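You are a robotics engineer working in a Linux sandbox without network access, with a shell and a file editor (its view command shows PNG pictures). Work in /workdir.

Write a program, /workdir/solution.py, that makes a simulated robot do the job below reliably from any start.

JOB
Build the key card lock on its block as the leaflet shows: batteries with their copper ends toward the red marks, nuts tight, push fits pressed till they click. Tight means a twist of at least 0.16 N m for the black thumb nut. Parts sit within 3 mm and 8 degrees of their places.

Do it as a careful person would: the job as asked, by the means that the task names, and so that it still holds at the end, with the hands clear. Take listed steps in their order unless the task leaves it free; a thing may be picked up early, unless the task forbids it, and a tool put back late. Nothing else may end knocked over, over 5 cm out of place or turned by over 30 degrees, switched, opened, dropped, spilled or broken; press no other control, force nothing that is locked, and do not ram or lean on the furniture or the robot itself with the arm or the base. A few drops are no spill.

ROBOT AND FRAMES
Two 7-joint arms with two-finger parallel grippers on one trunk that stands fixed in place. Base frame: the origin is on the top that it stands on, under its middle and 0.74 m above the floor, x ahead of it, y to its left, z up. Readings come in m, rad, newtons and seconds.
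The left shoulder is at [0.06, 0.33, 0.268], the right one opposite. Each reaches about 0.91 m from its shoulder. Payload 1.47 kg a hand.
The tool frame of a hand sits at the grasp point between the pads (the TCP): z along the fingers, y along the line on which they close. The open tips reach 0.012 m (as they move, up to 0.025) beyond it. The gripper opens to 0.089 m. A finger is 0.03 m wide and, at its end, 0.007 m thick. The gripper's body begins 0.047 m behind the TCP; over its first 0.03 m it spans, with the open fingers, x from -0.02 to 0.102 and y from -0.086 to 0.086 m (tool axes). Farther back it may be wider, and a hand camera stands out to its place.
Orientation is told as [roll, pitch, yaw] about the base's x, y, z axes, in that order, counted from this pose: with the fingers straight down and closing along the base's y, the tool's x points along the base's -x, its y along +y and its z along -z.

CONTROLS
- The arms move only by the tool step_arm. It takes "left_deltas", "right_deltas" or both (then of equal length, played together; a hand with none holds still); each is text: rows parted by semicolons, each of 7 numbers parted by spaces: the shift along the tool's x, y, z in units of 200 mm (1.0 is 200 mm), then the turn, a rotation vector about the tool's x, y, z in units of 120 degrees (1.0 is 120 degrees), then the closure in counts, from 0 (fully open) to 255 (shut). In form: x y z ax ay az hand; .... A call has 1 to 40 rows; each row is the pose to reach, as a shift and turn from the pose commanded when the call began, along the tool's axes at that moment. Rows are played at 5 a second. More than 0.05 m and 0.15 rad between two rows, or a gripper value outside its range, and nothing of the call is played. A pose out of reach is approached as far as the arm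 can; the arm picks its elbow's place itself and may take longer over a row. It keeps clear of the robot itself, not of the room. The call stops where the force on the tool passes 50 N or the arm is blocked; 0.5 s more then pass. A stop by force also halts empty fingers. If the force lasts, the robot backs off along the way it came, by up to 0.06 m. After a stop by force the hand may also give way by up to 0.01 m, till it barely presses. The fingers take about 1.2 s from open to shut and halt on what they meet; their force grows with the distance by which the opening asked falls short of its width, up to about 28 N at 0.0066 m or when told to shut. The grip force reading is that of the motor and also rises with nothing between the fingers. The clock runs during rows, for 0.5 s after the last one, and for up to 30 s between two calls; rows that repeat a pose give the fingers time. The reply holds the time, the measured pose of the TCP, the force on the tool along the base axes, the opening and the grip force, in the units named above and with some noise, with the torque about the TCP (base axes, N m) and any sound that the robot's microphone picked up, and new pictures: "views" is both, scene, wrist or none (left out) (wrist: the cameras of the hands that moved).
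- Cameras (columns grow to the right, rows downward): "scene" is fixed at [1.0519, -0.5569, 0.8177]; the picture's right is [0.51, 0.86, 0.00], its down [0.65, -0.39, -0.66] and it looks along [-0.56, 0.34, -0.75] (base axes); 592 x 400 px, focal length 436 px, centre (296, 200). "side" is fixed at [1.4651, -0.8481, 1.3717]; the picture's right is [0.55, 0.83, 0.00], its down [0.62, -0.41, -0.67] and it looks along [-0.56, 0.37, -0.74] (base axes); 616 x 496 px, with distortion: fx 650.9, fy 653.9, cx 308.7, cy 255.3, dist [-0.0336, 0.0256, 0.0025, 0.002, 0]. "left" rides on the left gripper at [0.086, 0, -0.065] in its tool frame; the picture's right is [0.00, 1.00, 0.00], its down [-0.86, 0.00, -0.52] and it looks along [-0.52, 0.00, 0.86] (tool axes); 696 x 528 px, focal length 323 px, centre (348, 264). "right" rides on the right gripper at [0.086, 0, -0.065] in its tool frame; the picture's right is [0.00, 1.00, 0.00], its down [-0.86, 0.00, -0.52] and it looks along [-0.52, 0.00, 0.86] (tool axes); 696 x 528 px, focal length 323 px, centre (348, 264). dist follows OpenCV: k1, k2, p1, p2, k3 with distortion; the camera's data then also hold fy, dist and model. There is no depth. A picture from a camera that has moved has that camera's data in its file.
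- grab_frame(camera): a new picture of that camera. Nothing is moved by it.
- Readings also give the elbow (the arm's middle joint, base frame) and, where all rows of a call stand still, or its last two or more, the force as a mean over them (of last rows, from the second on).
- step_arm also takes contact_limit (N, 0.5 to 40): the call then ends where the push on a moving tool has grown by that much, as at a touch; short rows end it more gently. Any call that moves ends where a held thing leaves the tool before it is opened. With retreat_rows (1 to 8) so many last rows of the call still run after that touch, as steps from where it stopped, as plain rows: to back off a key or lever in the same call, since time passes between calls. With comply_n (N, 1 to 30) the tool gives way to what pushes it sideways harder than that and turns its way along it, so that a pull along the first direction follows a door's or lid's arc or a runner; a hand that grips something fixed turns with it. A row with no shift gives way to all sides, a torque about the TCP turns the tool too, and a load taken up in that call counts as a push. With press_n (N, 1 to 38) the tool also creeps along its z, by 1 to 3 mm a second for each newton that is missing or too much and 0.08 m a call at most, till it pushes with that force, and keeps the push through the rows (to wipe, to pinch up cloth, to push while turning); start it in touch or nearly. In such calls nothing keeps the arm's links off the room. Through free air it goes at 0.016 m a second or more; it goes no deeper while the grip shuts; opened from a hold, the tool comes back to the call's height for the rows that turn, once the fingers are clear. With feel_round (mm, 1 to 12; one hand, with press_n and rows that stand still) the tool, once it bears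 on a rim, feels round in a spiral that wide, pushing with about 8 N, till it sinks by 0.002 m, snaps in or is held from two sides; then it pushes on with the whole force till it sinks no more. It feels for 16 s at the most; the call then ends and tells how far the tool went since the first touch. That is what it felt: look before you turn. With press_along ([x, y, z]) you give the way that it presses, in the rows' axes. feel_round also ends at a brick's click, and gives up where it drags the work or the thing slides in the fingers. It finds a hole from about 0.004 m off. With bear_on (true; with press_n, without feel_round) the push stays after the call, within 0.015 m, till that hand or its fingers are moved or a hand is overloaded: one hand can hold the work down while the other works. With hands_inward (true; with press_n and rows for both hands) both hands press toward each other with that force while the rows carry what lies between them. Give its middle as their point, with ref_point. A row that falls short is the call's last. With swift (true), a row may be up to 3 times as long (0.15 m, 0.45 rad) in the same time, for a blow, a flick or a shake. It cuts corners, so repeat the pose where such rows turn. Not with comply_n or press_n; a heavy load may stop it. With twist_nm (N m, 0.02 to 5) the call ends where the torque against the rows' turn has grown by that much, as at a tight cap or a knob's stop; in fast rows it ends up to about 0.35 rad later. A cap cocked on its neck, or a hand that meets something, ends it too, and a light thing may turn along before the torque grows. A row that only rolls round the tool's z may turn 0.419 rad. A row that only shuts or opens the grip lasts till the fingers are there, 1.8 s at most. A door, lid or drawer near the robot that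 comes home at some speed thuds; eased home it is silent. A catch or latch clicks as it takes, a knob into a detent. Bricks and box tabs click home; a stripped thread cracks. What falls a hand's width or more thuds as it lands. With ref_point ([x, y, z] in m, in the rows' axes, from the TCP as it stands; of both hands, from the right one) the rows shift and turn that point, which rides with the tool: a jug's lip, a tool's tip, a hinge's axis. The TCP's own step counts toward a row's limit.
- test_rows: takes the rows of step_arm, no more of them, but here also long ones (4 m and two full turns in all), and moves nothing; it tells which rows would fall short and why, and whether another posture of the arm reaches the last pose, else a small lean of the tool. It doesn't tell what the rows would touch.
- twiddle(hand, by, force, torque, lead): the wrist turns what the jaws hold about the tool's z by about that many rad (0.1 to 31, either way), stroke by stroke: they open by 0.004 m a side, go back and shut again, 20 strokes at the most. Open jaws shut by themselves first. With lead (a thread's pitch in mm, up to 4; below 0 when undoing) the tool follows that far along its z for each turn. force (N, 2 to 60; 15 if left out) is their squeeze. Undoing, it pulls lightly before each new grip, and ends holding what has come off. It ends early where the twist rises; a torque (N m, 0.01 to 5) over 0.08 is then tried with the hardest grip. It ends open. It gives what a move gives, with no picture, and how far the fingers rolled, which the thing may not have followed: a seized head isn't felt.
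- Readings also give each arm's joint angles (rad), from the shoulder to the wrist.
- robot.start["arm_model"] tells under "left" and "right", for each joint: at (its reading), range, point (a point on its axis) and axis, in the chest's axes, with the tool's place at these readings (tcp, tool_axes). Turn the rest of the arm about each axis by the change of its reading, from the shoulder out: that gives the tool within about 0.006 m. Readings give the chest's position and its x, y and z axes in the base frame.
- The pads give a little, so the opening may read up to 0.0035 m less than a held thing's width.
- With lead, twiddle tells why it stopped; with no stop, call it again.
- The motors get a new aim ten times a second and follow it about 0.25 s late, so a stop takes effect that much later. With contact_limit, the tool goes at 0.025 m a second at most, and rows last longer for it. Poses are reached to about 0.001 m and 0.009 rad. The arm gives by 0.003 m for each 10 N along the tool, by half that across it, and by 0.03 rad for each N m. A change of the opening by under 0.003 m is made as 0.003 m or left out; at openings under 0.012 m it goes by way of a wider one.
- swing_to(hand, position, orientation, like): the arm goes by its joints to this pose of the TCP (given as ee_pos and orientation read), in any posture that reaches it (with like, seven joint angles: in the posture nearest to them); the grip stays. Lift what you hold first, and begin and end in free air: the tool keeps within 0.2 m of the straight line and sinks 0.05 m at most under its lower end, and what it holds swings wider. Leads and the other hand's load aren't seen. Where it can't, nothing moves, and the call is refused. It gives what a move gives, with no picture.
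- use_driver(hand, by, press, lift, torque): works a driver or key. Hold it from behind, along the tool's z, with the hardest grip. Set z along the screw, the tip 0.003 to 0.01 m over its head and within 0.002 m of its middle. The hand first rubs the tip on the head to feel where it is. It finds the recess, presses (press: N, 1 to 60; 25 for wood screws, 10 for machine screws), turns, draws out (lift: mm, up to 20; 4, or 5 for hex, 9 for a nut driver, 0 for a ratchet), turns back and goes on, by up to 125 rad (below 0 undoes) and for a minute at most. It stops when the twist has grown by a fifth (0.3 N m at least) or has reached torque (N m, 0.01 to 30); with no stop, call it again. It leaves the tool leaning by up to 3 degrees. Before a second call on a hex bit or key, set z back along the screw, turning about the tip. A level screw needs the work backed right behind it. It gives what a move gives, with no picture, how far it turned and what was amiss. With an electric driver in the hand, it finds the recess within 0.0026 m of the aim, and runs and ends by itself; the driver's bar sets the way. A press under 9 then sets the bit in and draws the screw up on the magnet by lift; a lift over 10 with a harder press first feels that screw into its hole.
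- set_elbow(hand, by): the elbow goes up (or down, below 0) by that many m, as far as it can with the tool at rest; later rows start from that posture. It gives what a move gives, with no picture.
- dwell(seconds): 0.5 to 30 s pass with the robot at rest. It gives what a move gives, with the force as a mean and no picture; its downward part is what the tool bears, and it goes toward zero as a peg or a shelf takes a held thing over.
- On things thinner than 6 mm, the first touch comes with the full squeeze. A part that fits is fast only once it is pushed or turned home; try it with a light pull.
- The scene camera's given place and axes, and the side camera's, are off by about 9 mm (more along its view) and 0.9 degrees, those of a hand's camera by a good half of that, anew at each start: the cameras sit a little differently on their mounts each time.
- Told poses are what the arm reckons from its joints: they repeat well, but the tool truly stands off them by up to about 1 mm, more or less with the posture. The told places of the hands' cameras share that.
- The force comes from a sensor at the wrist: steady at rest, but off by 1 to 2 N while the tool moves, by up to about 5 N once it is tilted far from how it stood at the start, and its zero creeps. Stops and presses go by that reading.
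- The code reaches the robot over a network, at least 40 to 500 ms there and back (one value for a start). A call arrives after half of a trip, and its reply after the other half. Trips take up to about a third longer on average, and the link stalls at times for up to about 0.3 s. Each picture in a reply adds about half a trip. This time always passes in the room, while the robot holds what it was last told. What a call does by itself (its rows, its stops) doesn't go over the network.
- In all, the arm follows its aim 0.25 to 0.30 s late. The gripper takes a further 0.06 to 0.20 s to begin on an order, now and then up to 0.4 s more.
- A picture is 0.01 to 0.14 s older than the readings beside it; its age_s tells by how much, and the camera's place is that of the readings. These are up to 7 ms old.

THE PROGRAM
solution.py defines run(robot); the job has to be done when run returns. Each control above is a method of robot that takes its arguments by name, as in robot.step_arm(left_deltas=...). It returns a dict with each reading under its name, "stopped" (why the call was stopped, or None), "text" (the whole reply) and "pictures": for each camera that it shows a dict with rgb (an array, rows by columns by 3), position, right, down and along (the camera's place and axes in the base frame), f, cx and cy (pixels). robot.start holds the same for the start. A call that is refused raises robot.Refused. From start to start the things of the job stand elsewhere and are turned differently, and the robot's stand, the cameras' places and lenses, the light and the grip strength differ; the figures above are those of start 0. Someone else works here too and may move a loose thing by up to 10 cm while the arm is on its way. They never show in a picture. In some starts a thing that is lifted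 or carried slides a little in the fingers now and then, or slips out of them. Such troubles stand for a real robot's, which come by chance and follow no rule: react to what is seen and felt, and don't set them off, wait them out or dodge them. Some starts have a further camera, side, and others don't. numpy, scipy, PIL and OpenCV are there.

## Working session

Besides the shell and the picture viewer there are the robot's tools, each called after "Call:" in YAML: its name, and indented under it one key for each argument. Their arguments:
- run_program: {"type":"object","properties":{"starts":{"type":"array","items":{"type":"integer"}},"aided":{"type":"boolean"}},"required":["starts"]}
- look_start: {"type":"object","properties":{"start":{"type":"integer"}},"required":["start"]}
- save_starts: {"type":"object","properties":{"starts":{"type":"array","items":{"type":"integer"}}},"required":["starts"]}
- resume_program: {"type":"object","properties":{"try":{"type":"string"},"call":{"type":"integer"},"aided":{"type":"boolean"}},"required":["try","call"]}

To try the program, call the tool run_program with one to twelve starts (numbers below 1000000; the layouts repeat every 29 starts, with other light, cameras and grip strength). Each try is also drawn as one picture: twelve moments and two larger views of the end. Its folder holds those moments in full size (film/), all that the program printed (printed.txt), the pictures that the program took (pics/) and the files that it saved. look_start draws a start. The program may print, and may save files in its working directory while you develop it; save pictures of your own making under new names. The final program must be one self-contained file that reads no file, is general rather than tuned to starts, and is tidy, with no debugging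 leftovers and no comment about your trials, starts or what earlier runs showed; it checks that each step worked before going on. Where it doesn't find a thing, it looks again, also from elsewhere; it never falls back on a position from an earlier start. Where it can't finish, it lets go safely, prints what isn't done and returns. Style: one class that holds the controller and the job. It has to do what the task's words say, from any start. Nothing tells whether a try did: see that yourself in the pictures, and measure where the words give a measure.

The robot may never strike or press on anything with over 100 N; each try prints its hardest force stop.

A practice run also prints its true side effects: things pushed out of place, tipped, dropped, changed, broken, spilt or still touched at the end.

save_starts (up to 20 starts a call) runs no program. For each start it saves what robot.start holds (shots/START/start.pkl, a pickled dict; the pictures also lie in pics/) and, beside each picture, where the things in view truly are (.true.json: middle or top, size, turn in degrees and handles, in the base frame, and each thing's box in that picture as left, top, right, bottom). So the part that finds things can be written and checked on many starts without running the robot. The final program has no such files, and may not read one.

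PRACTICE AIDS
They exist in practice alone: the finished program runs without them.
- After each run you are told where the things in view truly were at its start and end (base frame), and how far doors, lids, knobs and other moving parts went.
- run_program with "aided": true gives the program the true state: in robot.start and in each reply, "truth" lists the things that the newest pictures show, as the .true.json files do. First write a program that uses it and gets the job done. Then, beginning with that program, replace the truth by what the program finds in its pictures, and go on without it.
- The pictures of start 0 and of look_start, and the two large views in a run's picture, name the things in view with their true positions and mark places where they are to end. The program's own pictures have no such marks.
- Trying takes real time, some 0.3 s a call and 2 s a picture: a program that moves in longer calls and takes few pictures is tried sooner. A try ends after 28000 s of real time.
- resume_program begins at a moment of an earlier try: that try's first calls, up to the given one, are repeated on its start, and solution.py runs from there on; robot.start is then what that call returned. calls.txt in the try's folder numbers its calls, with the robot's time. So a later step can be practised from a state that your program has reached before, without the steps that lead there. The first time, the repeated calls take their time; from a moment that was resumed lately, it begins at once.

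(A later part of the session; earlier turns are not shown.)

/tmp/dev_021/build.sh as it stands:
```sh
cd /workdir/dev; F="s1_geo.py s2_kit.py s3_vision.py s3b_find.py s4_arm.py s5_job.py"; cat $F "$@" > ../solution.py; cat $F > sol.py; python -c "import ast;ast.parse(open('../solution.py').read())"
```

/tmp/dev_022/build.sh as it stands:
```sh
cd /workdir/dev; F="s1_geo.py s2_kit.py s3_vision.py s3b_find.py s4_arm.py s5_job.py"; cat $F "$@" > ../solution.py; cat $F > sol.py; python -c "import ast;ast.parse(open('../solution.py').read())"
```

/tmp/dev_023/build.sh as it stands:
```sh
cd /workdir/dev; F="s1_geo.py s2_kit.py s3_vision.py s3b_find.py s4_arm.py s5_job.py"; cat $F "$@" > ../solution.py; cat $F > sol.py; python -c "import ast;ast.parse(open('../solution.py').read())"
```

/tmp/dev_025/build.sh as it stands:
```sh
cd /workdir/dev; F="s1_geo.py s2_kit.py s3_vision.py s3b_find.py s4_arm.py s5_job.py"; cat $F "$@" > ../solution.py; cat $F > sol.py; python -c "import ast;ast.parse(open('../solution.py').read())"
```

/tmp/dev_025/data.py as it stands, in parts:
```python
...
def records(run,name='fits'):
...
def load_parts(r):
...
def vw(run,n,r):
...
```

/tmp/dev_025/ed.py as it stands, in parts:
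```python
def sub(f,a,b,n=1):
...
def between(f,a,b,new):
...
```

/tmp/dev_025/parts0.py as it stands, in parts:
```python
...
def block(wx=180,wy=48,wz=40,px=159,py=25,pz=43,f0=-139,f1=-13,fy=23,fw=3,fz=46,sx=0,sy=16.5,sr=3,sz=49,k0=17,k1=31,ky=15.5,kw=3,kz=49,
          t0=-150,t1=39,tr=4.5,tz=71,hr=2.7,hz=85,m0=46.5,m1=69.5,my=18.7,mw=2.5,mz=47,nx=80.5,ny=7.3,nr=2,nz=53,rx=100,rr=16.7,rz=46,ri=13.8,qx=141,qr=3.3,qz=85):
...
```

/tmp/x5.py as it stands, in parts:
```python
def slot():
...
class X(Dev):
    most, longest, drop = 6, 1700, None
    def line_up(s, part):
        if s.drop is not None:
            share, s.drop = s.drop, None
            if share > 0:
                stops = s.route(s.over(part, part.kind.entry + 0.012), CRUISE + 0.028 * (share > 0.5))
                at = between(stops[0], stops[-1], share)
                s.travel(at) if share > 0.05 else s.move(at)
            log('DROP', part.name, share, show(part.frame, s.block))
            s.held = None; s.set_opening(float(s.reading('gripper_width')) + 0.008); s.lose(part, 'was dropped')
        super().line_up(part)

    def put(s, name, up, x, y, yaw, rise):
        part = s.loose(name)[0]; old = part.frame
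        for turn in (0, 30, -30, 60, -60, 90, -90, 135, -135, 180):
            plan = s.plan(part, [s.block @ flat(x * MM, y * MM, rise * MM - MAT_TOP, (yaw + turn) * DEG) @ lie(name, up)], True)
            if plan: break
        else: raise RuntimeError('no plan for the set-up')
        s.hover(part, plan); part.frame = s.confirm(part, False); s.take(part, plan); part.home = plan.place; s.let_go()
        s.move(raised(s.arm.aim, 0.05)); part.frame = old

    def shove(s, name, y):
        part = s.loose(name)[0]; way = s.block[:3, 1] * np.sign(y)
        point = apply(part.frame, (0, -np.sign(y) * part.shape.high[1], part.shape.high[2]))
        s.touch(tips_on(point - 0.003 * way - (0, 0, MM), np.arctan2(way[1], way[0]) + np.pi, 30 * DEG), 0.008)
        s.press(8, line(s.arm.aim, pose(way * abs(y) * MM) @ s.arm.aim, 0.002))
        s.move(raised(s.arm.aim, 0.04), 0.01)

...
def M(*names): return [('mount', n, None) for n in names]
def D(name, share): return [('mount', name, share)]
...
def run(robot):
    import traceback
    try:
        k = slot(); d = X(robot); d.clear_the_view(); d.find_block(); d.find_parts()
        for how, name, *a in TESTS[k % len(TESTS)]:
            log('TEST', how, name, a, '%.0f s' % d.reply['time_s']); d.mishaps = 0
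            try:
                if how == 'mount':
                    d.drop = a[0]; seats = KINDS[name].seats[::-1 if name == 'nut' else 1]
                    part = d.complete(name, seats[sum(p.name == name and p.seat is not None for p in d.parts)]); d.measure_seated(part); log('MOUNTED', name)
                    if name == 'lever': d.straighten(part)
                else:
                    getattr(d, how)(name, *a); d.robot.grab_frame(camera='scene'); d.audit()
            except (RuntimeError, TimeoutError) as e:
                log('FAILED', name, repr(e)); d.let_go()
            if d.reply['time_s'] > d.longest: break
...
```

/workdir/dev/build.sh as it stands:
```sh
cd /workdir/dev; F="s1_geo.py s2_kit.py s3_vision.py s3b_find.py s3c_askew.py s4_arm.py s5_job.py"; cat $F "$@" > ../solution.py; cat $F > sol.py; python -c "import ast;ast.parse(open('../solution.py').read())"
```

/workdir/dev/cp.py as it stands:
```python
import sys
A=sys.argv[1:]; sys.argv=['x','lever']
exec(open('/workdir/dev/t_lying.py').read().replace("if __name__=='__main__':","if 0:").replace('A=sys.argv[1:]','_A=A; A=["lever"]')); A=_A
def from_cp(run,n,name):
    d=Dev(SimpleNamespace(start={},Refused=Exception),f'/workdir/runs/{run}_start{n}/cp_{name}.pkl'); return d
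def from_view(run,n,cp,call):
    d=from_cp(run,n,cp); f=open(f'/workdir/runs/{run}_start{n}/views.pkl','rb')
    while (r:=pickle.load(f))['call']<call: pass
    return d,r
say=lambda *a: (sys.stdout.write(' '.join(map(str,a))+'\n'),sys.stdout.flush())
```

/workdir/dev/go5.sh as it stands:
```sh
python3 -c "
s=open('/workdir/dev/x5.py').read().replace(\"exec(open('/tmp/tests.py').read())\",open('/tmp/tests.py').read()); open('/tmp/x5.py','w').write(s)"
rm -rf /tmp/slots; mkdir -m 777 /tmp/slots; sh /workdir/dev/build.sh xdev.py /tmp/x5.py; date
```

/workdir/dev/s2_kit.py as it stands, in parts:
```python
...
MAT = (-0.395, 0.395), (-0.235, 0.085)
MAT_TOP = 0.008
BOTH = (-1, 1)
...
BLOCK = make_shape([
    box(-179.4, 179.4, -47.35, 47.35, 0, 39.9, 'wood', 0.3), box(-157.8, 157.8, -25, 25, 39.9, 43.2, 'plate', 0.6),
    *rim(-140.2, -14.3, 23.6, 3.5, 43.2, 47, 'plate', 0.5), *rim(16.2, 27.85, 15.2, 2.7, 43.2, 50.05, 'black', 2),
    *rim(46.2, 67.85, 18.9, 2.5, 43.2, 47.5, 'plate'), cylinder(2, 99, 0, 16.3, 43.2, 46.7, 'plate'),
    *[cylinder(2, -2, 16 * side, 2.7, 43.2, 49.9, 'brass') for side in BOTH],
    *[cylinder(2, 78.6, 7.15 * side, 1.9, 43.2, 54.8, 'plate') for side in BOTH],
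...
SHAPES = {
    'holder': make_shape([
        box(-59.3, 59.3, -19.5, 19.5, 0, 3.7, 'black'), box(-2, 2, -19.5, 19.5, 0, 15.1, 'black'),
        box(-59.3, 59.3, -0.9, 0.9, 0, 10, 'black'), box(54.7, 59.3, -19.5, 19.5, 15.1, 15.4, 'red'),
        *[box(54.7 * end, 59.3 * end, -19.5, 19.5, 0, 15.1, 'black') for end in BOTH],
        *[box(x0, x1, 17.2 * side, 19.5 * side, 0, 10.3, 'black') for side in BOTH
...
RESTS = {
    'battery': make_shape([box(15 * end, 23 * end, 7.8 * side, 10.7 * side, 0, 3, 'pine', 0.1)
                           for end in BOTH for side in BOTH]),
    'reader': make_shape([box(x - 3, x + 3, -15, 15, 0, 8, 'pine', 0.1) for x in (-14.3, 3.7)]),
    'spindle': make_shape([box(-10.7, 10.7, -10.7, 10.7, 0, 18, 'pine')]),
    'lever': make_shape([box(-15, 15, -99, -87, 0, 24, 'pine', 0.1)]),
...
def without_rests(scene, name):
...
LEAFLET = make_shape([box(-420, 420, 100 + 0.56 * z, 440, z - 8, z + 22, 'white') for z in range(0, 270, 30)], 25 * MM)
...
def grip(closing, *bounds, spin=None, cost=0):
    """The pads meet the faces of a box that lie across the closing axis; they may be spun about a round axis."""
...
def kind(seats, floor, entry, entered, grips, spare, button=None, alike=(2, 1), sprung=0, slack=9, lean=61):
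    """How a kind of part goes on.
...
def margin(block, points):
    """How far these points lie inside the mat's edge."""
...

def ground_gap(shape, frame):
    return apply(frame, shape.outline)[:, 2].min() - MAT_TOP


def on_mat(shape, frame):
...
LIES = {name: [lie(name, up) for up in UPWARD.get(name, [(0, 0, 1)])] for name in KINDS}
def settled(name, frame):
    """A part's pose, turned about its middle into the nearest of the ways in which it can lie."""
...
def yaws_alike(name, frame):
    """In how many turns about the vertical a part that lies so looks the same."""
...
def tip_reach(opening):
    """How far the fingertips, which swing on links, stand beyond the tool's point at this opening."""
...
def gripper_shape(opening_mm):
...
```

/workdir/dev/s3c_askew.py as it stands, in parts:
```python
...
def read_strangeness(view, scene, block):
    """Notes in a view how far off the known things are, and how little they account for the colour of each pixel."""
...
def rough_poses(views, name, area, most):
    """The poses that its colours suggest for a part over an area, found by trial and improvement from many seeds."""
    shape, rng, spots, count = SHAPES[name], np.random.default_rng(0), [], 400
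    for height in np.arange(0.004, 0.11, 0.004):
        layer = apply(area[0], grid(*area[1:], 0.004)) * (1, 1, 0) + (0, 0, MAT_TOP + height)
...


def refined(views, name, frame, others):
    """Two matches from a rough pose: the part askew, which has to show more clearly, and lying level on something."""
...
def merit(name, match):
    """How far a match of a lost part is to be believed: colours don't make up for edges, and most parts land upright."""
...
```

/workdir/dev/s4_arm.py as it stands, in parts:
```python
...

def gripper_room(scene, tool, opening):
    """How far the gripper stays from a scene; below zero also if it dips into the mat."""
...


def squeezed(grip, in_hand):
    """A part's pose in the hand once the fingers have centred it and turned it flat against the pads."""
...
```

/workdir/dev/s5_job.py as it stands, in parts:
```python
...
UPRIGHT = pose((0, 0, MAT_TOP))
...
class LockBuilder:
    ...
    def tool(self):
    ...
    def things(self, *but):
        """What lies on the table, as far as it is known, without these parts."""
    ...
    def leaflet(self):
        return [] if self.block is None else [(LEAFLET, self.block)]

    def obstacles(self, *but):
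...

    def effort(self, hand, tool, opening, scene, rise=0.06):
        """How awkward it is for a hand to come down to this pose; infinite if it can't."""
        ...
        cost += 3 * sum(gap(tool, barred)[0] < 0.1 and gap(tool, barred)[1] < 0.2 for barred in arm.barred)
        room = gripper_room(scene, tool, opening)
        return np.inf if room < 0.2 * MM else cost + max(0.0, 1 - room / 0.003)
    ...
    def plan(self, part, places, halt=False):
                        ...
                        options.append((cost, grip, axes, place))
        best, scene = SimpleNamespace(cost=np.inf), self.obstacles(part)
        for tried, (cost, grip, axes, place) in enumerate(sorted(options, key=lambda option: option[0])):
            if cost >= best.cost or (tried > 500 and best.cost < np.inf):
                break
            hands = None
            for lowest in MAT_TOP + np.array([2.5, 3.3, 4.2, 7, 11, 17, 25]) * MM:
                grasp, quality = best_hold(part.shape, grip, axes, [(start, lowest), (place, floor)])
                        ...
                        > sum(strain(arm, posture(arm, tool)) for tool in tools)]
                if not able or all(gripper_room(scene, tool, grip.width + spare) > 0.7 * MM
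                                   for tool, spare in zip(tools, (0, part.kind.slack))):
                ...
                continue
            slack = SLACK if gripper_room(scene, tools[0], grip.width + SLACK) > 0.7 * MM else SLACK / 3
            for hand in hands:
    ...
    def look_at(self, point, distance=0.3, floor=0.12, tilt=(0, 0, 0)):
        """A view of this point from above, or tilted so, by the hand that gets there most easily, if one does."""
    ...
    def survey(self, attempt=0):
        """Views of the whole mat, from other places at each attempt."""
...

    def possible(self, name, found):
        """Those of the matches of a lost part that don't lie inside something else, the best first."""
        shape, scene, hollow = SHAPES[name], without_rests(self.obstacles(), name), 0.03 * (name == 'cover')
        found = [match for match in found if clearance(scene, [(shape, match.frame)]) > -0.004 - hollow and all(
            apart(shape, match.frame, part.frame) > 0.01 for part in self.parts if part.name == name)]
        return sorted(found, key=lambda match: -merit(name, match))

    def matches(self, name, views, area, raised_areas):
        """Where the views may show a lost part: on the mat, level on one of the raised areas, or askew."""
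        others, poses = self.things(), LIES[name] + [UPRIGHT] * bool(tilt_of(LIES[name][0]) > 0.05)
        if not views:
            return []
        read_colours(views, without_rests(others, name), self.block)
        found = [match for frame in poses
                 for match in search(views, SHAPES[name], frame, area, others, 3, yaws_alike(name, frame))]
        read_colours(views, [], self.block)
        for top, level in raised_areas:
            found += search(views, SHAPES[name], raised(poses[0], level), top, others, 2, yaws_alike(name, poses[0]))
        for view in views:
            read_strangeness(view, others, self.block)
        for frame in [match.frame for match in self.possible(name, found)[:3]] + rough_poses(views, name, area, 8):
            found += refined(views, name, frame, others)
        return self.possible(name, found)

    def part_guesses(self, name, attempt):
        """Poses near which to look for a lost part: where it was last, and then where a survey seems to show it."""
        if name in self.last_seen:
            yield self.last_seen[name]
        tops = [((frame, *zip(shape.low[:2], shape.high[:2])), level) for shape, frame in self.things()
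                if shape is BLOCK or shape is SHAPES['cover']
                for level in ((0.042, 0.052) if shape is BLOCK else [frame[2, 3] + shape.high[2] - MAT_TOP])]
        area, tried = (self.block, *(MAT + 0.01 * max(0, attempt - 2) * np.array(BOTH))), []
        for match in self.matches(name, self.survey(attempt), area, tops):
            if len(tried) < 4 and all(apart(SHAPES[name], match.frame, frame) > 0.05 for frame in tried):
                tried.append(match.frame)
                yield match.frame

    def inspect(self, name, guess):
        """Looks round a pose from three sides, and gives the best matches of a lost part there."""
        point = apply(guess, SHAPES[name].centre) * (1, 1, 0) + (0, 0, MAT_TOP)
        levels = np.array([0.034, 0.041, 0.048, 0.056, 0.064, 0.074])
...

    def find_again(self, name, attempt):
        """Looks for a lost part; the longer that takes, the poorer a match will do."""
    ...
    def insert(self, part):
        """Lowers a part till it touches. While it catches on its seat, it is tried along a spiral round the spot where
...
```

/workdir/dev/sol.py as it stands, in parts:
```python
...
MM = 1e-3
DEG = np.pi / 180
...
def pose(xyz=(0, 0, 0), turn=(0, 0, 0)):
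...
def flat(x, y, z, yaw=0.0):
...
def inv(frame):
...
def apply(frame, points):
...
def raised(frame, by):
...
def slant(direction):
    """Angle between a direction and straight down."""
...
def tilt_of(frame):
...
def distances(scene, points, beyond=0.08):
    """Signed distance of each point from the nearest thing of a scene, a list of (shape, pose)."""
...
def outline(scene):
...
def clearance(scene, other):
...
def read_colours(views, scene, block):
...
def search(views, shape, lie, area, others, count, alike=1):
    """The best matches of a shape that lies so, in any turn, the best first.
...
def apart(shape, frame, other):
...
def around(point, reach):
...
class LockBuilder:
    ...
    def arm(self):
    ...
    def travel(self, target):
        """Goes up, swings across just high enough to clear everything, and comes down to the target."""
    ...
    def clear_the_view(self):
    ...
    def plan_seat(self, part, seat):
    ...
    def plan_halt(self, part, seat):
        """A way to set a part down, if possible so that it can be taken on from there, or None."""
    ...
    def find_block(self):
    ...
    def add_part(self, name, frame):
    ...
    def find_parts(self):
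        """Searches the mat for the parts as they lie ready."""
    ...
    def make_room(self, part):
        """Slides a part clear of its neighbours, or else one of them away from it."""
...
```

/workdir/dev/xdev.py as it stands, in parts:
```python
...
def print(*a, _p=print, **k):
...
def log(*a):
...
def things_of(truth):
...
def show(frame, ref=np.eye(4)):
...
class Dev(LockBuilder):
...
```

```bash
cd /workdir && cp -r dev /tmp/dev_030b && python3 - <<'EOF'
import sys; sys.path.insert(0,'dev')
from ed import *
sub('s2_kit.py','''def ground_gap(shape, frame):''','''def heights(block, points):
    """How high these points are above the mat or, beside it, above the table."""
    return points[:, 2] - MAT_TOP * (block is None or margin(block, points) > -MM)


def ground_gap(shape, frame):''')
between('s4_arm.py','def gripper_room(','def squeezed(','')
sub('s5_job.py','''    def effort(self, hand''','''    def gripper_room(self, scene, tool, opening):
        """How far the gripper stays from a scene; below zero also if it dips into the ground."""
        gripper = [(gripper_shape(round(opening / MM)), tool)]
        points = outline(gripper)
        behind = np.maximum(0, -(points - tool[:3, 3]) @ tool[:3, 2])
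        return clearance(scene, gripper) if (heights(self.block, points) > 0.1 * behind).all() else -1.0

    def effort(self, hand''')
s=open('dev/s5_job.py').read()
s=s.replace('= gripper_room(','= self.gripper_room(').replace('all(gripper_room(','all(self.gripper_room(').replace('if gripper_room(','if self.gripper_room(')
open('dev/s5_job.py','w').write(s)
sub('s5_job.py','''        return [] if self.block is None else [(LEAFLET, self.block)]
''','''        """The room that is left to the leaflet; it begins behind any part that has rolled toward the leaflet."""
        if self.block is None:
            return []
        beyond = [(part.frame - self.block)[:3, 3] @ self.block[:3, 1] - 0.07 for part in self.parts]
        return [(LEAFLET, self.block @ pose((0, max([0.0, *beyond]), 0)))]
''')
sub('s5_job.py','''        best, scene = SimpleNamespace(cost=np.inf), self.obstacles(part)
        for tried''','''        best, scene = SimpleNamespace(cost=np.inf), self.obstacles(part)
        ground = MAT_TOP * (ground_gap(part.shape, start) > -MAT_TOP / 2)
        for tried''')
sub('s5_job.py','for lowest in MAT_TOP + np.array','for lowest in ground + np.array')
between('s5_job.py','    def possible(self','    def find_again(','''    def possible(self, name, found):
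        """Those of the matches of a lost part that don't lie inside something else, the best first."""
        shape, scene, hollow = SHAPES[name], without_rests(self.things(), name), 0.03 * (name == 'cover')

        def free(frame):
            room = min(clearance(scene, [(shape, frame)]) + hollow, heights(self.block, apply(frame, shape.outline)).min())
            return room > -0.004 and all(apart(shape, frame, part.frame) > 0.01 for part in self.parts if part.name == name)

        return sorted((match for match in found if free(match.frame)), key=lambda match: -merit(name, match))

    def matches(self, name, views, areas):
        """Where the views may show a lost part: lying on one of the areas at its level, or askew over the first."""
        others, poses, found = self.things(), LIES[name] + [UPRIGHT] * bool(tilt_of(LIES[name][0]) > 0.05), []
        for area, level in areas:
            read_colours(views, [] if level > 0 else without_rests(others, name), self.block)
            for frame in poses[:1] if level > 0 else poses:
                found += search(views, SHAPES[name], raised(frame, level), area, others, 3, yaws_alike(name, frame))
        read_colours(views, [], self.block)
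        for view in views:
            read_strangeness(view, others, self.block)
        for frame in [match.frame for match in self.possible(name, found)[:3]] + rough_poses(views, name, areas[0][0], 8):
            found += refined(views, name, frame, others)
        return self.possible(name, found)

    def part_guesses(self, name, attempt):
        """Poses near which to look for a lost part: where it was last, and then where a survey seems to show it."""
        if name in self.last_seen:
            yield self.last_seen[name]
        tops = [((frame, *zip(shape.low[:2], shape.high[:2])), level) for shape, frame in self.things()
                if shape is BLOCK or shape is SHAPES['cover']
                for level in ((0.042, 0.052) if shape is BLOCK else [frame[2, 3] + shape.high[2] - MAT_TOP])]
        table, tried = [((self.block, *(MAT + 0.11 * np.array(BOTH))), -MAT_TOP)] * (attempt > 1), []
        for match in self.matches(name, self.survey(attempt), [((self.block, *MAT), 0), *tops, *table]):
            if len(tried) < 4 and all(apart(SHAPES[name], match.frame, frame) > 0.05 for frame in tried):
                tried.append(match.frame)
                yield match.frame

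    def inspect(self, name, guess):
        """Looks round a pose from three sides, and gives the best matches of a lost part there."""
        point = apply(guess, SHAPES[name].centre) * (1, 1, 0) + (0, 0, MAT_TOP)
        levels = np.array([0.034, 0.041, 0.048, 0.056, 0.064, 0.074])
        levels = levels[distances(self.things(), point + np.outer(levels, (0, 0, 1))) < 0.02]
        views = [view for angle in (0, 2.1, 4.2) for view in self.look_at(
            point + (0, 0, 0.05 * bool(len(levels))), 0.21, 0.135, 0.5 * np.array([np.cos(angle), np.sin(angle), 0]))]
        low = [(around(point, 0.11), level) for level in [0] + [-MAT_TOP] * bool(margin(self.block, point) < 0.06)]
        return self.matches(name, views, low + [(around(point, 0.035), level) for level in levels])[:3]

''')
sub('s3c_askew.py','''    for height in np.arange(0.004, 0.11, 0.004):''','''    for height in np.arange(0.004, 0.11, 0.004) if views else []:''')
EOF
cat dev/ed.py; sh dev/build.sh; cat dev/ta.sh; cat dev/t_askew.py 2>/dev/null | head -60; grep -n "INSPECT" runs/030_start148/dev.txt | tail -9
```

```text
def sub(f,a,b,n=1):
    f='/workdir/dev/'+f
    s=open(f).read(); assert s.count(a)>=1,(f,a); assert n!=1 or s.count(a)==1,('many',f,a); open(f,'w').write(s.replace(a,b))
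def between(f,a,b,new):
    f='/workdir/dev/'+f
    s=open(f).read(); i=s.index(a); j=s.index(b,i+1) if b else len(s); open(f,'w').write(s[:i]+new+s[j:])
cd /workdir; sh dev/build.sh; export OMP_NUM_THREADS=1 OPENBLAS_NUM_THREADS=1; python3 dev/t_askew.py 0 2 "$@" > /tmp/a0.txt 2>&1 & python3 dev/t_askew.py 1 2 "$@" > /tmp/a1.txt 2>&1; wait; sort -n /tmp/a0.txt /tmp/a1.txt > /tmp/a.txt; grep OK /tmp/a.txt | sed 's/OK //; s/0\././g' | tr '\n' ';'; echo; grep -v OK /tmp/a.txt
# t_askew.py k n [names]: offline test of search_askew on recorded inspections (cases k, k+n, ...)
import sys; A=sys.argv[1:]
exec(open('/workdir/dev/data.py').read())
def cases():
    for d in sorted(glob.glob('/workdir/runs/0[2-9][0-9]_*/inspect.pkl')):
        d=d[:-12]; run,n=d.split('/')[-1].split('_start'); R=records(d,'views'); seen=[]
        if int(run)<24: continue
        for i in records(d,'inspect'):
            rs=[r for r in R if r['call']<=i['call']][-3:]; name=i['name']; sh=SHAPES[name]; g=apply(i['guess'],sh.centre); ps=load_parts(rs[-1])
            ts=[t for r in rs for t in things_of(r['truth']) if TRUE_NAMES.get(t['name'])==name and np.abs(t['centre']-g)[:2].max()<0.1 and not any(p.name==name and np.linalg.norm(apply(p.frame,sh.centre)-t['centre'])<0.006 for p in ps)]
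            if ts and all(r['who']=='look_at' for r in rs) and sum(m==name for m,_ in seen)<2 and not any(m==name and np.linalg.norm(np.subtract(c,ts[-1]['centre']))<0.006 for m,c in seen):
                seen.append((name,ts[-1]['centre'])); yield run,n,name,rs,g,ts[-1]
if __name__=='__main__':
  for k,(run,n,name,rs,g,t) in enumerate(cases()):
    if k%int(A[1])!=int(A[0]) or (A[2:] and name not in A[2:] and str(k) not in A[2:]): continue
    views=[vw(run,n,r) for r in rs]; r=rs[-1]; scene=scene_of(r,load_parts(r)); sh=SHAPES[name]; t0=time.process_time()
    d=LockBuilder.__new__(LockBuilder); d.block,d.parts,d.rests,d.arms=r['block'],load_parts(r),[(RESTS[a],f) for a,f in r['rests']],{}
    it=iter(views); d.look_at=lambda *a:[next(it)]; keep=d.matches; ms=[]
    d.matches=lambda *a:ms.extend(keep(*a)) or ms
    d.inspect(name,pose(g-sh.centre))
    def err(m): return np.linalg.norm(apply(m.frame,sh.centre)-t['centre'])/MM
    def ok(m): return err(m)<3.2 and (name=='battery' or abs(tilt_of(m.frame)/DEG-t['tilt'])<10)
    o=list(range(len(ms)))
    f=lambda j:'#%d %.2f/%.2f e%.0f t%.0f'%(j,ms[j].share,ms[j].score,err(ms[j]),tilt_of(ms[j].frame)/DEG)
    good=[j for j in o if ok(ms[j])]; bad=[j for j in o if not ok(ms[j])]
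    if good and good[0]==o[0]: print(k,name[:4],'t%d'%t['tilt'],'OK %.2f>%.2f'%(merit(name,ms[0]),merit(name,ms[bad[0]]) if bad else 0),flush=True)
    else: print(k,n,name,'t%d'%t['tilt'],'BAD',o and f(o[0]),'| good',good and f(good[0]),flush=True)
221:INSPECT battery call 578 guess (-257.23 -201.08 -0.18 | 0.00 0.02 -9.52) 9 s cpu 0.80/1.50 0.80/1.49 0.80/1.49 (-258.02 -205.53 11.93 | -134.64 10.94 -4.50)
235:INSPECT battery call 632 guess (-58.07 -4.46 100.69 | -149.72 0.40 -0.01) 15 s cpu 0.75/1.10 0.79/1.05 0.39/0.57 (-62.96 -9.06 48.70 | -0.01 -0.00 -178.54)
247:INSPECT battery call 676 guess (-64.11 -8.64 48.88 | -0.06 -0.00 -178.55) 17 s cpu 0.36/0.43 0.30/0.43 0.30/0.42 (-94.27 4.82 64.54 | -1.62 11.03 16.79)
248:INSPECT battery call 712 guess (57.34 8.86 41.80 | 0.03 0.03 84.96) 14 s cpu 0.36/0.36 0.26/0.42 0.20/0.33 (55.82 -8.99 44.34 | -10.23 -8.48 -90.49)
255:INSPECT battery call 752 guess (-64.11 -8.63 48.87 | -0.05 -0.00 -178.54) 16 s cpu 0.30/0.43 0.30/0.43 0.34/0.39 (-92.47 4.68 63.49 | 0.00 0.03 16.12)
256:INSPECT battery call 784 guess (279.02 -219.86 94.77 | -64.79 -99.48 76.37) 5 s cpu 0.15/0.29 (312.09 -122.68 12.88 | -98.57 123.52 -33.07)
257:INSPECT battery call 796 guess (-232.80 -236.61 112.09 | 154.16 61.27 8.02) 9 s cpu 0.20/0.22 0.09/0.43 0.08/0.40 (-298.49 -367.11 99.81 | -100.10 -121.87 32.69)
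264:INSPECT battery call 840 guess (-64.00 -8.41 48.76 | -0.04 0.00 -178.54) 16 s cpu 0.33/0.43 0.31/0.46 0.33/0.39 (-84.80 1.56 72.94 | 0.00 0.03 2.96)
265:INSPECT battery call 876 guess (-99.84 27.96 56.09 | 6.65 -8.63 83.49) 16 s cpu 0.37/0.64 0.35/0.55 0.34/0.55 (-121.47 -4.74 55.78 | 0.04 0.00 179.20)
```

```bash
cd /workdir && python3 - <<'EOF'
import sys; sys.path.insert(0,'dev')
from ed import *
sub('s5_job.py','''            room = min(clearance(scene, [(shape, frame)]) + hollow, heights(self.block, apply(frame, shape.outline)).min())
            return room > -0.004 and all(apart(shape, frame, part.frame) > 0.01 for part in self.parts if part.name == name)
''','''            room = min(clearance(scene, [(shape, frame)]), distances(scene, apply(frame, shape.mid)).min()) + hollow
            return min(room, heights(self.block, apply(frame, shape.outline)).min()) > -0.004
''')
EOF
sh dev/build.sh; cat > /tmp/t1.py <<'EOF'
exec(open('/workdir/dev/data.py').read())
R=records('/workdir/runs/030_start148','views')
for c0,c1 in ((590,620),(680,700),(755,775),(843,865)):
    rs=[r for r in R if c0<=r['call']<=c1 and r['who']=='look_at']; r=rs[-1]
    d=LockBuilder.__new__(LockBuilder); d.block,d.parts,d.rests,d.arms,d.last_seen=r['block'],load_parts(r),[(RESTS[a],f) for a,f in r['rests']],{},{}
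    d.survey=lambda a:[vw('030',148,r) for r in rs]; t=time.process_time()
    keep=d.matches; ms=[]; d.matches=lambda *a:ms.extend(keep(*a)) or ms
    print(len(rs),[show(g,d.block) for g in d.part_guesses('battery',2)][:2],['%.2f'%merit('battery',m) for m in ms[:5]],time.process_time()-t)
import resource; print(resource.getrusage(0).ru_maxrss/1e3)
EOF
python3 /tmp/t1.py
```

```text
6 ['(-104.46 8.96 51.69 | -0.00 0.01 0.46)', '(-59.42 153.84 -8.31 | -0.00 0.01 -9.43)'] ['1.38', '1.28', '1.21', '1.01', '0.98'] 39.771418449
6 ['(-64.31 147.21 -0.13 | -0.00 0.04 -11.42)', '(-48.06 -14.49 42.92 | -0.00 -2.76 -0.76)'] ['1.25', '0.84', '0.80', '0.76', '0.64'] 37.633082549
5 ['(-59.06 153.76 -8.15 | -0.00 0.03 -10.35)', '(-105.14 -9.57 44.08 | -0.00 0.03 -0.34)'] ['1.44', '1.39', '1.04', '1.00', '0.90'] 38.382577689
6 ['(-107.67 -12.77 51.77 | 0.00 0.03 15.95)', '(-50.62 -11.20 51.74 | 0.01 0.03 20.24)'] ['0.92', '0.84', '0.71', '0.61', '0.60'] 30.38372961200001
258.656
```

```bash
cd /workdir && timeout 570 sh dev/ta.sh
```

```text
(no output)
```

```bash
cd /workdir && pkill -f t_askew; python3 - <<'EOF'
import sys; sys.path.insert(0,'dev')
from ed import *
between('s5_job.py','    def possible(self','    def matches(','''    def possible(self, name, found):
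        """Those of the matches of a lost part that don't lie inside something else, the best first."""
        shape, scene, hollow = SHAPES[name], without_rests(self.things(), name), 0.03 * (name == 'cover')
        twins = [thing for thing in scene if thing[0] is shape]
        found = [match for match in found if clearance(scene, [(shape, match.frame)]) > -0.004 - hollow
                 and heights(self.block, apply(match.frame, shape.outline)).min() > -0.004
                 and distances(twins, apply(match.frame, [shape.centre]))[0] > 0.004]
        return sorted(found, key=lambda match: -merit(name, match))

''')
EOF
sh dev/build.sh; python3 /tmp/t1.py; (sh dev/ta.sh > /tmp/ta.txt 2>&1 &) ; sleep 400
```

```text
6 ['(-59.42 153.84 -8.31 | -0.00 0.01 -9.43)', '(37.96 14.11 41.68 | 0.00 0.01 91.77)'] ['1.28', '1.21', '0.98', '0.88', '0.76'] 39.617653639
6 ['(-64.31 147.21 -0.13 | -0.00 0.04 -11.42)', '(57.34 8.86 41.80 | 0.03 0.03 84.96)'] ['1.25', '0.64', '0.57', '0.56', '0.55'] 37.772026459
5 ['(-59.06 153.76 -8.15 | -0.00 0.03 -10.35)', '(-239.88 -242.52 92.69 | -52.96 34.53 -59.74)'] ['1.44', '1.04', '1.00', '0.82', '0.79'] 37.581008659000005
6 ['(-99.84 27.96 56.09 | 6.65 -8.63 83.49)'] ['0.84', '0.61', '0.60'] 29.703262351999996
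263.02
```

```bash
for i in $(seq 57); do pgrep -f t_askew.py >/dev/null || break; sleep 10; done; cat /tmp/ta.txt; wc -l /tmp/a0.txt /tmp/a1.txt
```

```text
0 /tmp/a0.txt
0 /tmp/a1.txt
0 total
```

```bash
ps aux --sort=-%cpu | head -8 | cut -c1-200; free -m
```

```text
USER       PID %CPU %MEM    VSZ   RSS TTY      STAT START   TIME COMMAND
root       456  0.5  0.0      0     0 ?        I    Jan03   3:46 [kdamond.0]
root         1  0.5  0.3  66792 14692 ?        S<Ll Jan03   3:37 /process_api --firecracker-init --addr 0.0.0.0:2024 --max-ws-buffer-size 32768 --block-local-connections --log-vsock-port 5002 --contro
root        43  0.0  0.0      0     0 ?        SN   Jan03   0:10 [khugepaged]
root      9307  0.0  0.0      0     0 ?        I    07:45   0:00 [kworker/1:0-cgroup_pidlist_destroy]
               total        used        free      shared  buff/cache   available
Mem:            3984         704        2889          13         659        3279
Swap:              0           0           0
```

```bash
for i in $(seq 57); do pgrep -f "t_askew.py [01]" >/dev/null || break; sleep 10; done; sleep 1; cat /tmp/ta.txt
```

```text
0 read t13 1.05>.66;1 spin t90 .89>.67;2 spin t90 .77>.58;4 hold t0 1.44>.77;5 moto t0 1.38>1.04;6 leve t90 1.09>.97;7 moto t0 1.39>.99;8 nut t0 1.49>1.41;10 batt t165 1.49>.90;11 turn t0 1.48>.86;12 batt t2 1.63>1.44;13 nut t0 1.54>1.53;14 foll t13 1.23>1.08;15 leve t90 1.27>1.09;16 hold t5 1.34>.58;17 batt t89 1.46>.98;18 batt t105 1.24>.74;19 read t0 1.00>.72;20 foll t0 1.47>1.15;21 spin t124 1.22>1.19;22 turn t0 1.39>1.10;23 leve t90 1.19>1.00;24 spin t0 1.34>1.26;25 cove t0 1.43>1.30;26 cove t0 1.46>1.39;27 leve t180 1.25>.95;28 leve t180 1.16>.90;29 spin t0 1.47>1.35;31 leve t14 1.07>.83;32 foll t180 1.54>1.27;33 foll t180 1.56>1.27;34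 spin t0 1.17>1.07;35 cove t0 1.55>1.29;36 hold t0 1.42>.90;37 batt t14 1.64>1.11;38 batt t143 1.59>.92;39 read t105 1.13>.63;40 hold t0 1.25>.76;41 read t0 .98>.89;43 spin t90 1.19>.54;44 spin t90 1.11>.32;45 cove t0 1.34>1.13;46 turn t0 1.37>.78;47 leve t90 1.39>.95;48 leve t90 1.20>1.08;49 hold t90 1.07>.42;50 batt t15 1.59>1.01;51 foll t180 1.18>1.17;52 spin t80 .72>.69;53 nut t0 1.69>1.60;55 foll t0 1.50>1.36;56 spin t0 1.52>1.39;57 cove t0 1.49>1.27;58 leve t14 1.27>1.01;59 hold t0 1.46>.86;60 read t105 1.26>.88;61 read t13 1.28>.85;62 foll t173 1.26>1.10;63 foll t180 1.57>1.25;64 cove t180 1.48>1.23;65 cove t178 .91>.88;66 hold t5 1.26>.29;67 batt t64 1.56>1.01;69 hold t0 1.45>.93;70 batt t16 1.59>.94;71 batt t53 1.45>1.23;72 read t15 1.04>.61;73 moto t0 1.25>.98;74 hold t0 1.59>.97;75 batt t55 1.65>1.07;76 batt t60 1.51>1.08;77 foll t0 1.53>1.20;78 spin t0 1.17>1.03;79 turn t121 1.00>.55;80 turn t0 1.42>.94;81 leve t90 1.32>.96;82 hold t0 1.49>.97;84 read t0 1.26>1.07;85 moto t0 1.44>.91;88 spin t0 1.26>1.11;89 cove t0 1.49>1.34;90 turn t0 1.37>.74;91 leve t180 1.07>.65;92 leve t180 1.14>.73;93 spin t90 1.28>.42;94 spin t90 1.26>.55;95 cove t0 1.31>1.10;96 leve t14 1.37>1.05;98 foll t0 1.28>1.09;99 foll t0 1.38>1.03;100 spin t0 1.34>.84;101 nut t0 1.62>1.56;102 leve t90 1.37>1.04;103 leve t90 1.25>.84;106 leve t180 1.23>.79;107 spin t122 1.07>.85;108 spin t90 1.15>.77;109 cove t0 1.24>.80;110 leve t91 1.34>1.08;111 leve t90 1.35>.99;112 batt t5 1.66>1.04;113 batt t32 1.62>.98;114 read t0 1.31>.98;115 moto t90 1.15>.72;116 batt t56 1.55>.96;117 batt t73 1.38>.92;118 read t0 1.28>1.01;119 moto t0 1.34>.92;120 spin t90 1.45>.46;121 spin t90 1.09>.31;122 cove t0 1.37>.92;123 cove t0 1.25>.74;124 leve t14 1.26>1.19;126 batt t76 1.33>.88;127 batt t168 1.44>.90;128 turn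 t0 1.41>.84;129 leve t90 1.31>.98;130 foll t0 1.43>1.05;131 spin t0 1.31>1.15;132 leve t90 1.20>.87;133 leve t90 1.29>.82;134 leve t14 .97>.78;135 spin t0 1.33>.67;136 nut t0 1.61>1.60;137 leve t26 1.18>1.08;138 spin t0 1.15>.99;139 cove t0 1.63>1.49;140 leve t0 1.29>1.01;
3 83 reader t0 BAD #0 0.64/0.97 e5 t180 | good []
9 90 turn t0 BAD [] | good []
30 124 cover t180 BAD #0 0.79/1.49 e4 t180 | good #1 0.85/1.43 e2 t180
42 128 cover t20 BAD #0 0.55/1.01 e135 t90 | good []
54 132 lever t92 BAD [] | good []
68 135 reader t44 BAD #0 0.26/0.42 e8 t180 | good []
83 138 battery t15 BAD #0 0.88/1.66 e85 t105 | good []
86 138 nut t0 BAD #0 0.92/1.69 e62 t180 | good []
87 138 lever t90 BAD #0 0.49/0.66 e105 t90 | good []
97 140 lever t62 BAD #0 0.57/0.78 e7 t61 | good []
104 142 spindle t0 BAD #0 0.92/1.27 e4 t0 | good #4 0.94/1.18 e3 t1
105 142 lever t165 BAD #0 0.58/1.03 e7 t180 | good []
125 147 lever t62 BAD #0 0.67/0.97 e4 t61 | good []
```

```bash
cd /workdir; cat > /tmp/t1.py <<'EOF'
exec(open('/workdir/dev/cp.py').read())
for x,y,yaw in ((-59,153.8,-10),(-240,110,20),(-410,-60,70),(-250,-255,0),(-59,93,0)):
    d=from_cp('030',148,'712_battery'); d.add_part('battery',d.block@flat(x*MM,y*MM,-0.0082,yaw*DEG)); part=d.parts[-1]; name='battery'; seat=part.kind.seats[3]
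    d.touch=lambda t,*a:say('   touch at',show(t@pose((0,0,tip_reach(0))),d.block)); d.press=d.move=lambda *a,**k:None
    t=time.process_time()
    for k in range(4):
        s=lambda p:'g%d %.0f/%.0f slack %.0f tip %s'%([g is p.grip for g in part.kind.grips+part.kind.spare].index(True),slant((part.frame@p.grasp)[:3,2])/DEG,slant((p.place@p.grasp)[:3,2])/DEG,p.slack/MM,(apply(inv(d.block)@part.frame@p.grasp,(0,0,tip_reach(p.grip.width)))/MM).round())
        p=d.plan_seat(part,seat)
        if p: say(x,y,'direct',s(p),time.process_time()-t); break
        p=d.plan_halt(part,seat)
        if p: say(x,y,'halt at',s(p),show(p.place,d.block)); part.frame=on_mat(part.shape,settled(name,p.place)); continue
        before=list(d.parts)
        try: d.make_room(part); say(x,y,'no drag'); break
        except RuntimeError as e: say(x,y,e,[show(q.frame,d.block) for q in before if all(q is not r for r in d.parts)]); d.parts=before
EOF
python3 /tmp/t1.py;  python3 dev/t_plan.py 0 9 22 | cut -c1-60 | awk '{printf "%s %s %s %s; ", $2,$3,$5,$7} /lever/{print ""}'
```

```text
-59 153.8 halt at g1 0/0 slack 18 tip [-59. 154.  -5.] (-230.00 -160.00 -0.01 | 0.00 0.00 -9.54)
-59 153.8 direct g0 0/15 slack 18 tip [-230. -160.    3.] 6.319189368
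-240 110 halt at g0 60/60 slack 6 tip [-234.  112.    8.] (-230.00 -160.00 -0.01 | 0.04 -0.01 80.46)
-240 110 direct g0 0/15 slack 18 tip [-230. -160.    3.] 7.196253047999999
-410 -60 halt at g1 37/37 slack 6 tip [-420.  -56.    4.] (-230.00 -160.00 -0.02 | 0.01 -0.00 80.46)
-410 -60 direct g0 0/15 slack 18 tip [-230. -160.    3.] 7.990711368000001
-250 -255 direct g0 0/15 slack 6 tip [-250. -255.   -5.] 1.2930698490000019
-59 93 halt at g1 8/8 slack 18 tip [-59. 103.  -3.] (-230.00 -160.00 -0.01 | -0.01 -0.00 -9.54)
-59 93 direct g0 0/15 slack 18 tip [-230. -160.    3.] 5.536377348999999
start 0  ; holder right 0.82 0/0; battery right 1.48 0/0; battery right 0.50 0/0; battery right 1.22 0/15; battery right 2.92 8/17; reader right 0.00 0/0; motor right 0.39 0/0; follower right 2.32 30/30; spindle right 1.01 23/23; cover right 0.00 0/0; nut right 0.27 0/0; nut right 0.27 0/0; turn right 0.80 7/7; lever right 3.52 45/45; 
start 9  ; holder right 2.40 0/0; battery right 1.19 0/0; battery right 0.25 0/0; battery right 0.77 0/15; battery right 1.63 0/15; reader right 0.97 7/7; motor left 1.81 7/7; follower left 0.71 0/0; spindle left 0.00 0/0; cover left 0.00 0/0; nut left 0.33 0/0; nut left 0.28 0/0; turn left 0.27 0/0; lever left 0.00 0/0; 
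start 22  ; holder left 1.86 15/15; battery left 2.27 8/17; battery left 0.40 7/7; battery left 3.88 22/27; battery left 4.88 23/27; reader left 0.00 0/0; motor left 0.39 0/0; follower left 1.96 8/8; spindle left 0.57 8/8; cover left 0.00 0/0; nut left 0.27 0/0; nut left 0.27 0/0; turn left 0.52 0/0; lever left 1.00 21/21; 
```

```bash
cd /workdir && python3 - <<'EOF'
import sys; sys.path.insert(0,'dev')
from ed import *
sub('x5.py','''            if share > 0:
''','''            if isinstance(share, tuple):
                s.travel(pose(apply(s.block, np.array(share) * MM) - apply(part.frame, part.shape.centre)) @ s.arm.aim)
            elif share > 0:
''')
sub('x5.py','''        k = slot(); d = X(robot); d.clear_the_view(); d.find_block(); d.find_parts()
        for how, name, *a in TESTS[k % len(TESTS)]:''','''        b = [t['centre'] for t in things_of(robot.start['truth']) if t['name'] == 'lock test block']
        tests = [v for k, v in TESTS.items() if b and np.hypot(*np.subtract(k, b[0][:2])) < 0.003]
        if not tests:
            d = Dev(robot); d.most, d.longest = 7, 1800; d.run(); return log('END', d.reply['time_s'])
        d = X(robot); d.clear_the_view(); d.find_block(); d.find_parts()
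        for how, name, *a in tests[0]:''')
sub('x5.py','6, 1700, None','6, 1400, None')
EOF
cat > /tmp/tests.py <<'EOF'
TESTS = {
  (0.555, -0.109): M('holder') + D('battery', (-200, 108, 14)) + D('battery', (-415, -60, 12)) + M('battery') + D('battery', (-230, 98, 14)) + D('reader', 0.5),
  (0.581, -0.098): D('holder', 0.5) + D('reader', 0.55) + D('motor', 0.5) + D('follower', 0.5) + D('spindle', 0.5),
  (0.574, -0.222): M('holder', 'reader', 'motor', 'follower') + D('spindle', 0.08) + M('cover') + D('nut', 0.5) + D('turn', 0.6) + D('lever', 0.55),
}
EOF
cp /tmp/tests.py dev/tests_031.py; sh dev/go5.sh; python3 -c "print([(n,n%29) for n in (174,176,177,152,153,155,156,157,158,159)], [n%29 for n in (103,104,105,106,107,108,110,112,114,115,58,61,66,67,68,69,70,71,72,80)])"
```

```text
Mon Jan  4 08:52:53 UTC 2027
[(174, 0), (176, 2), (177, 3), (152, 7), (153, 8), (155, 10), (156, 11), (157, 12), (158, 13), (159, 14)] [16, 17, 18, 19, 20, 21, 23, 25, 27, 28, 0, 3, 8, 9, 10, 11, 12, 13, 14, 22]
```

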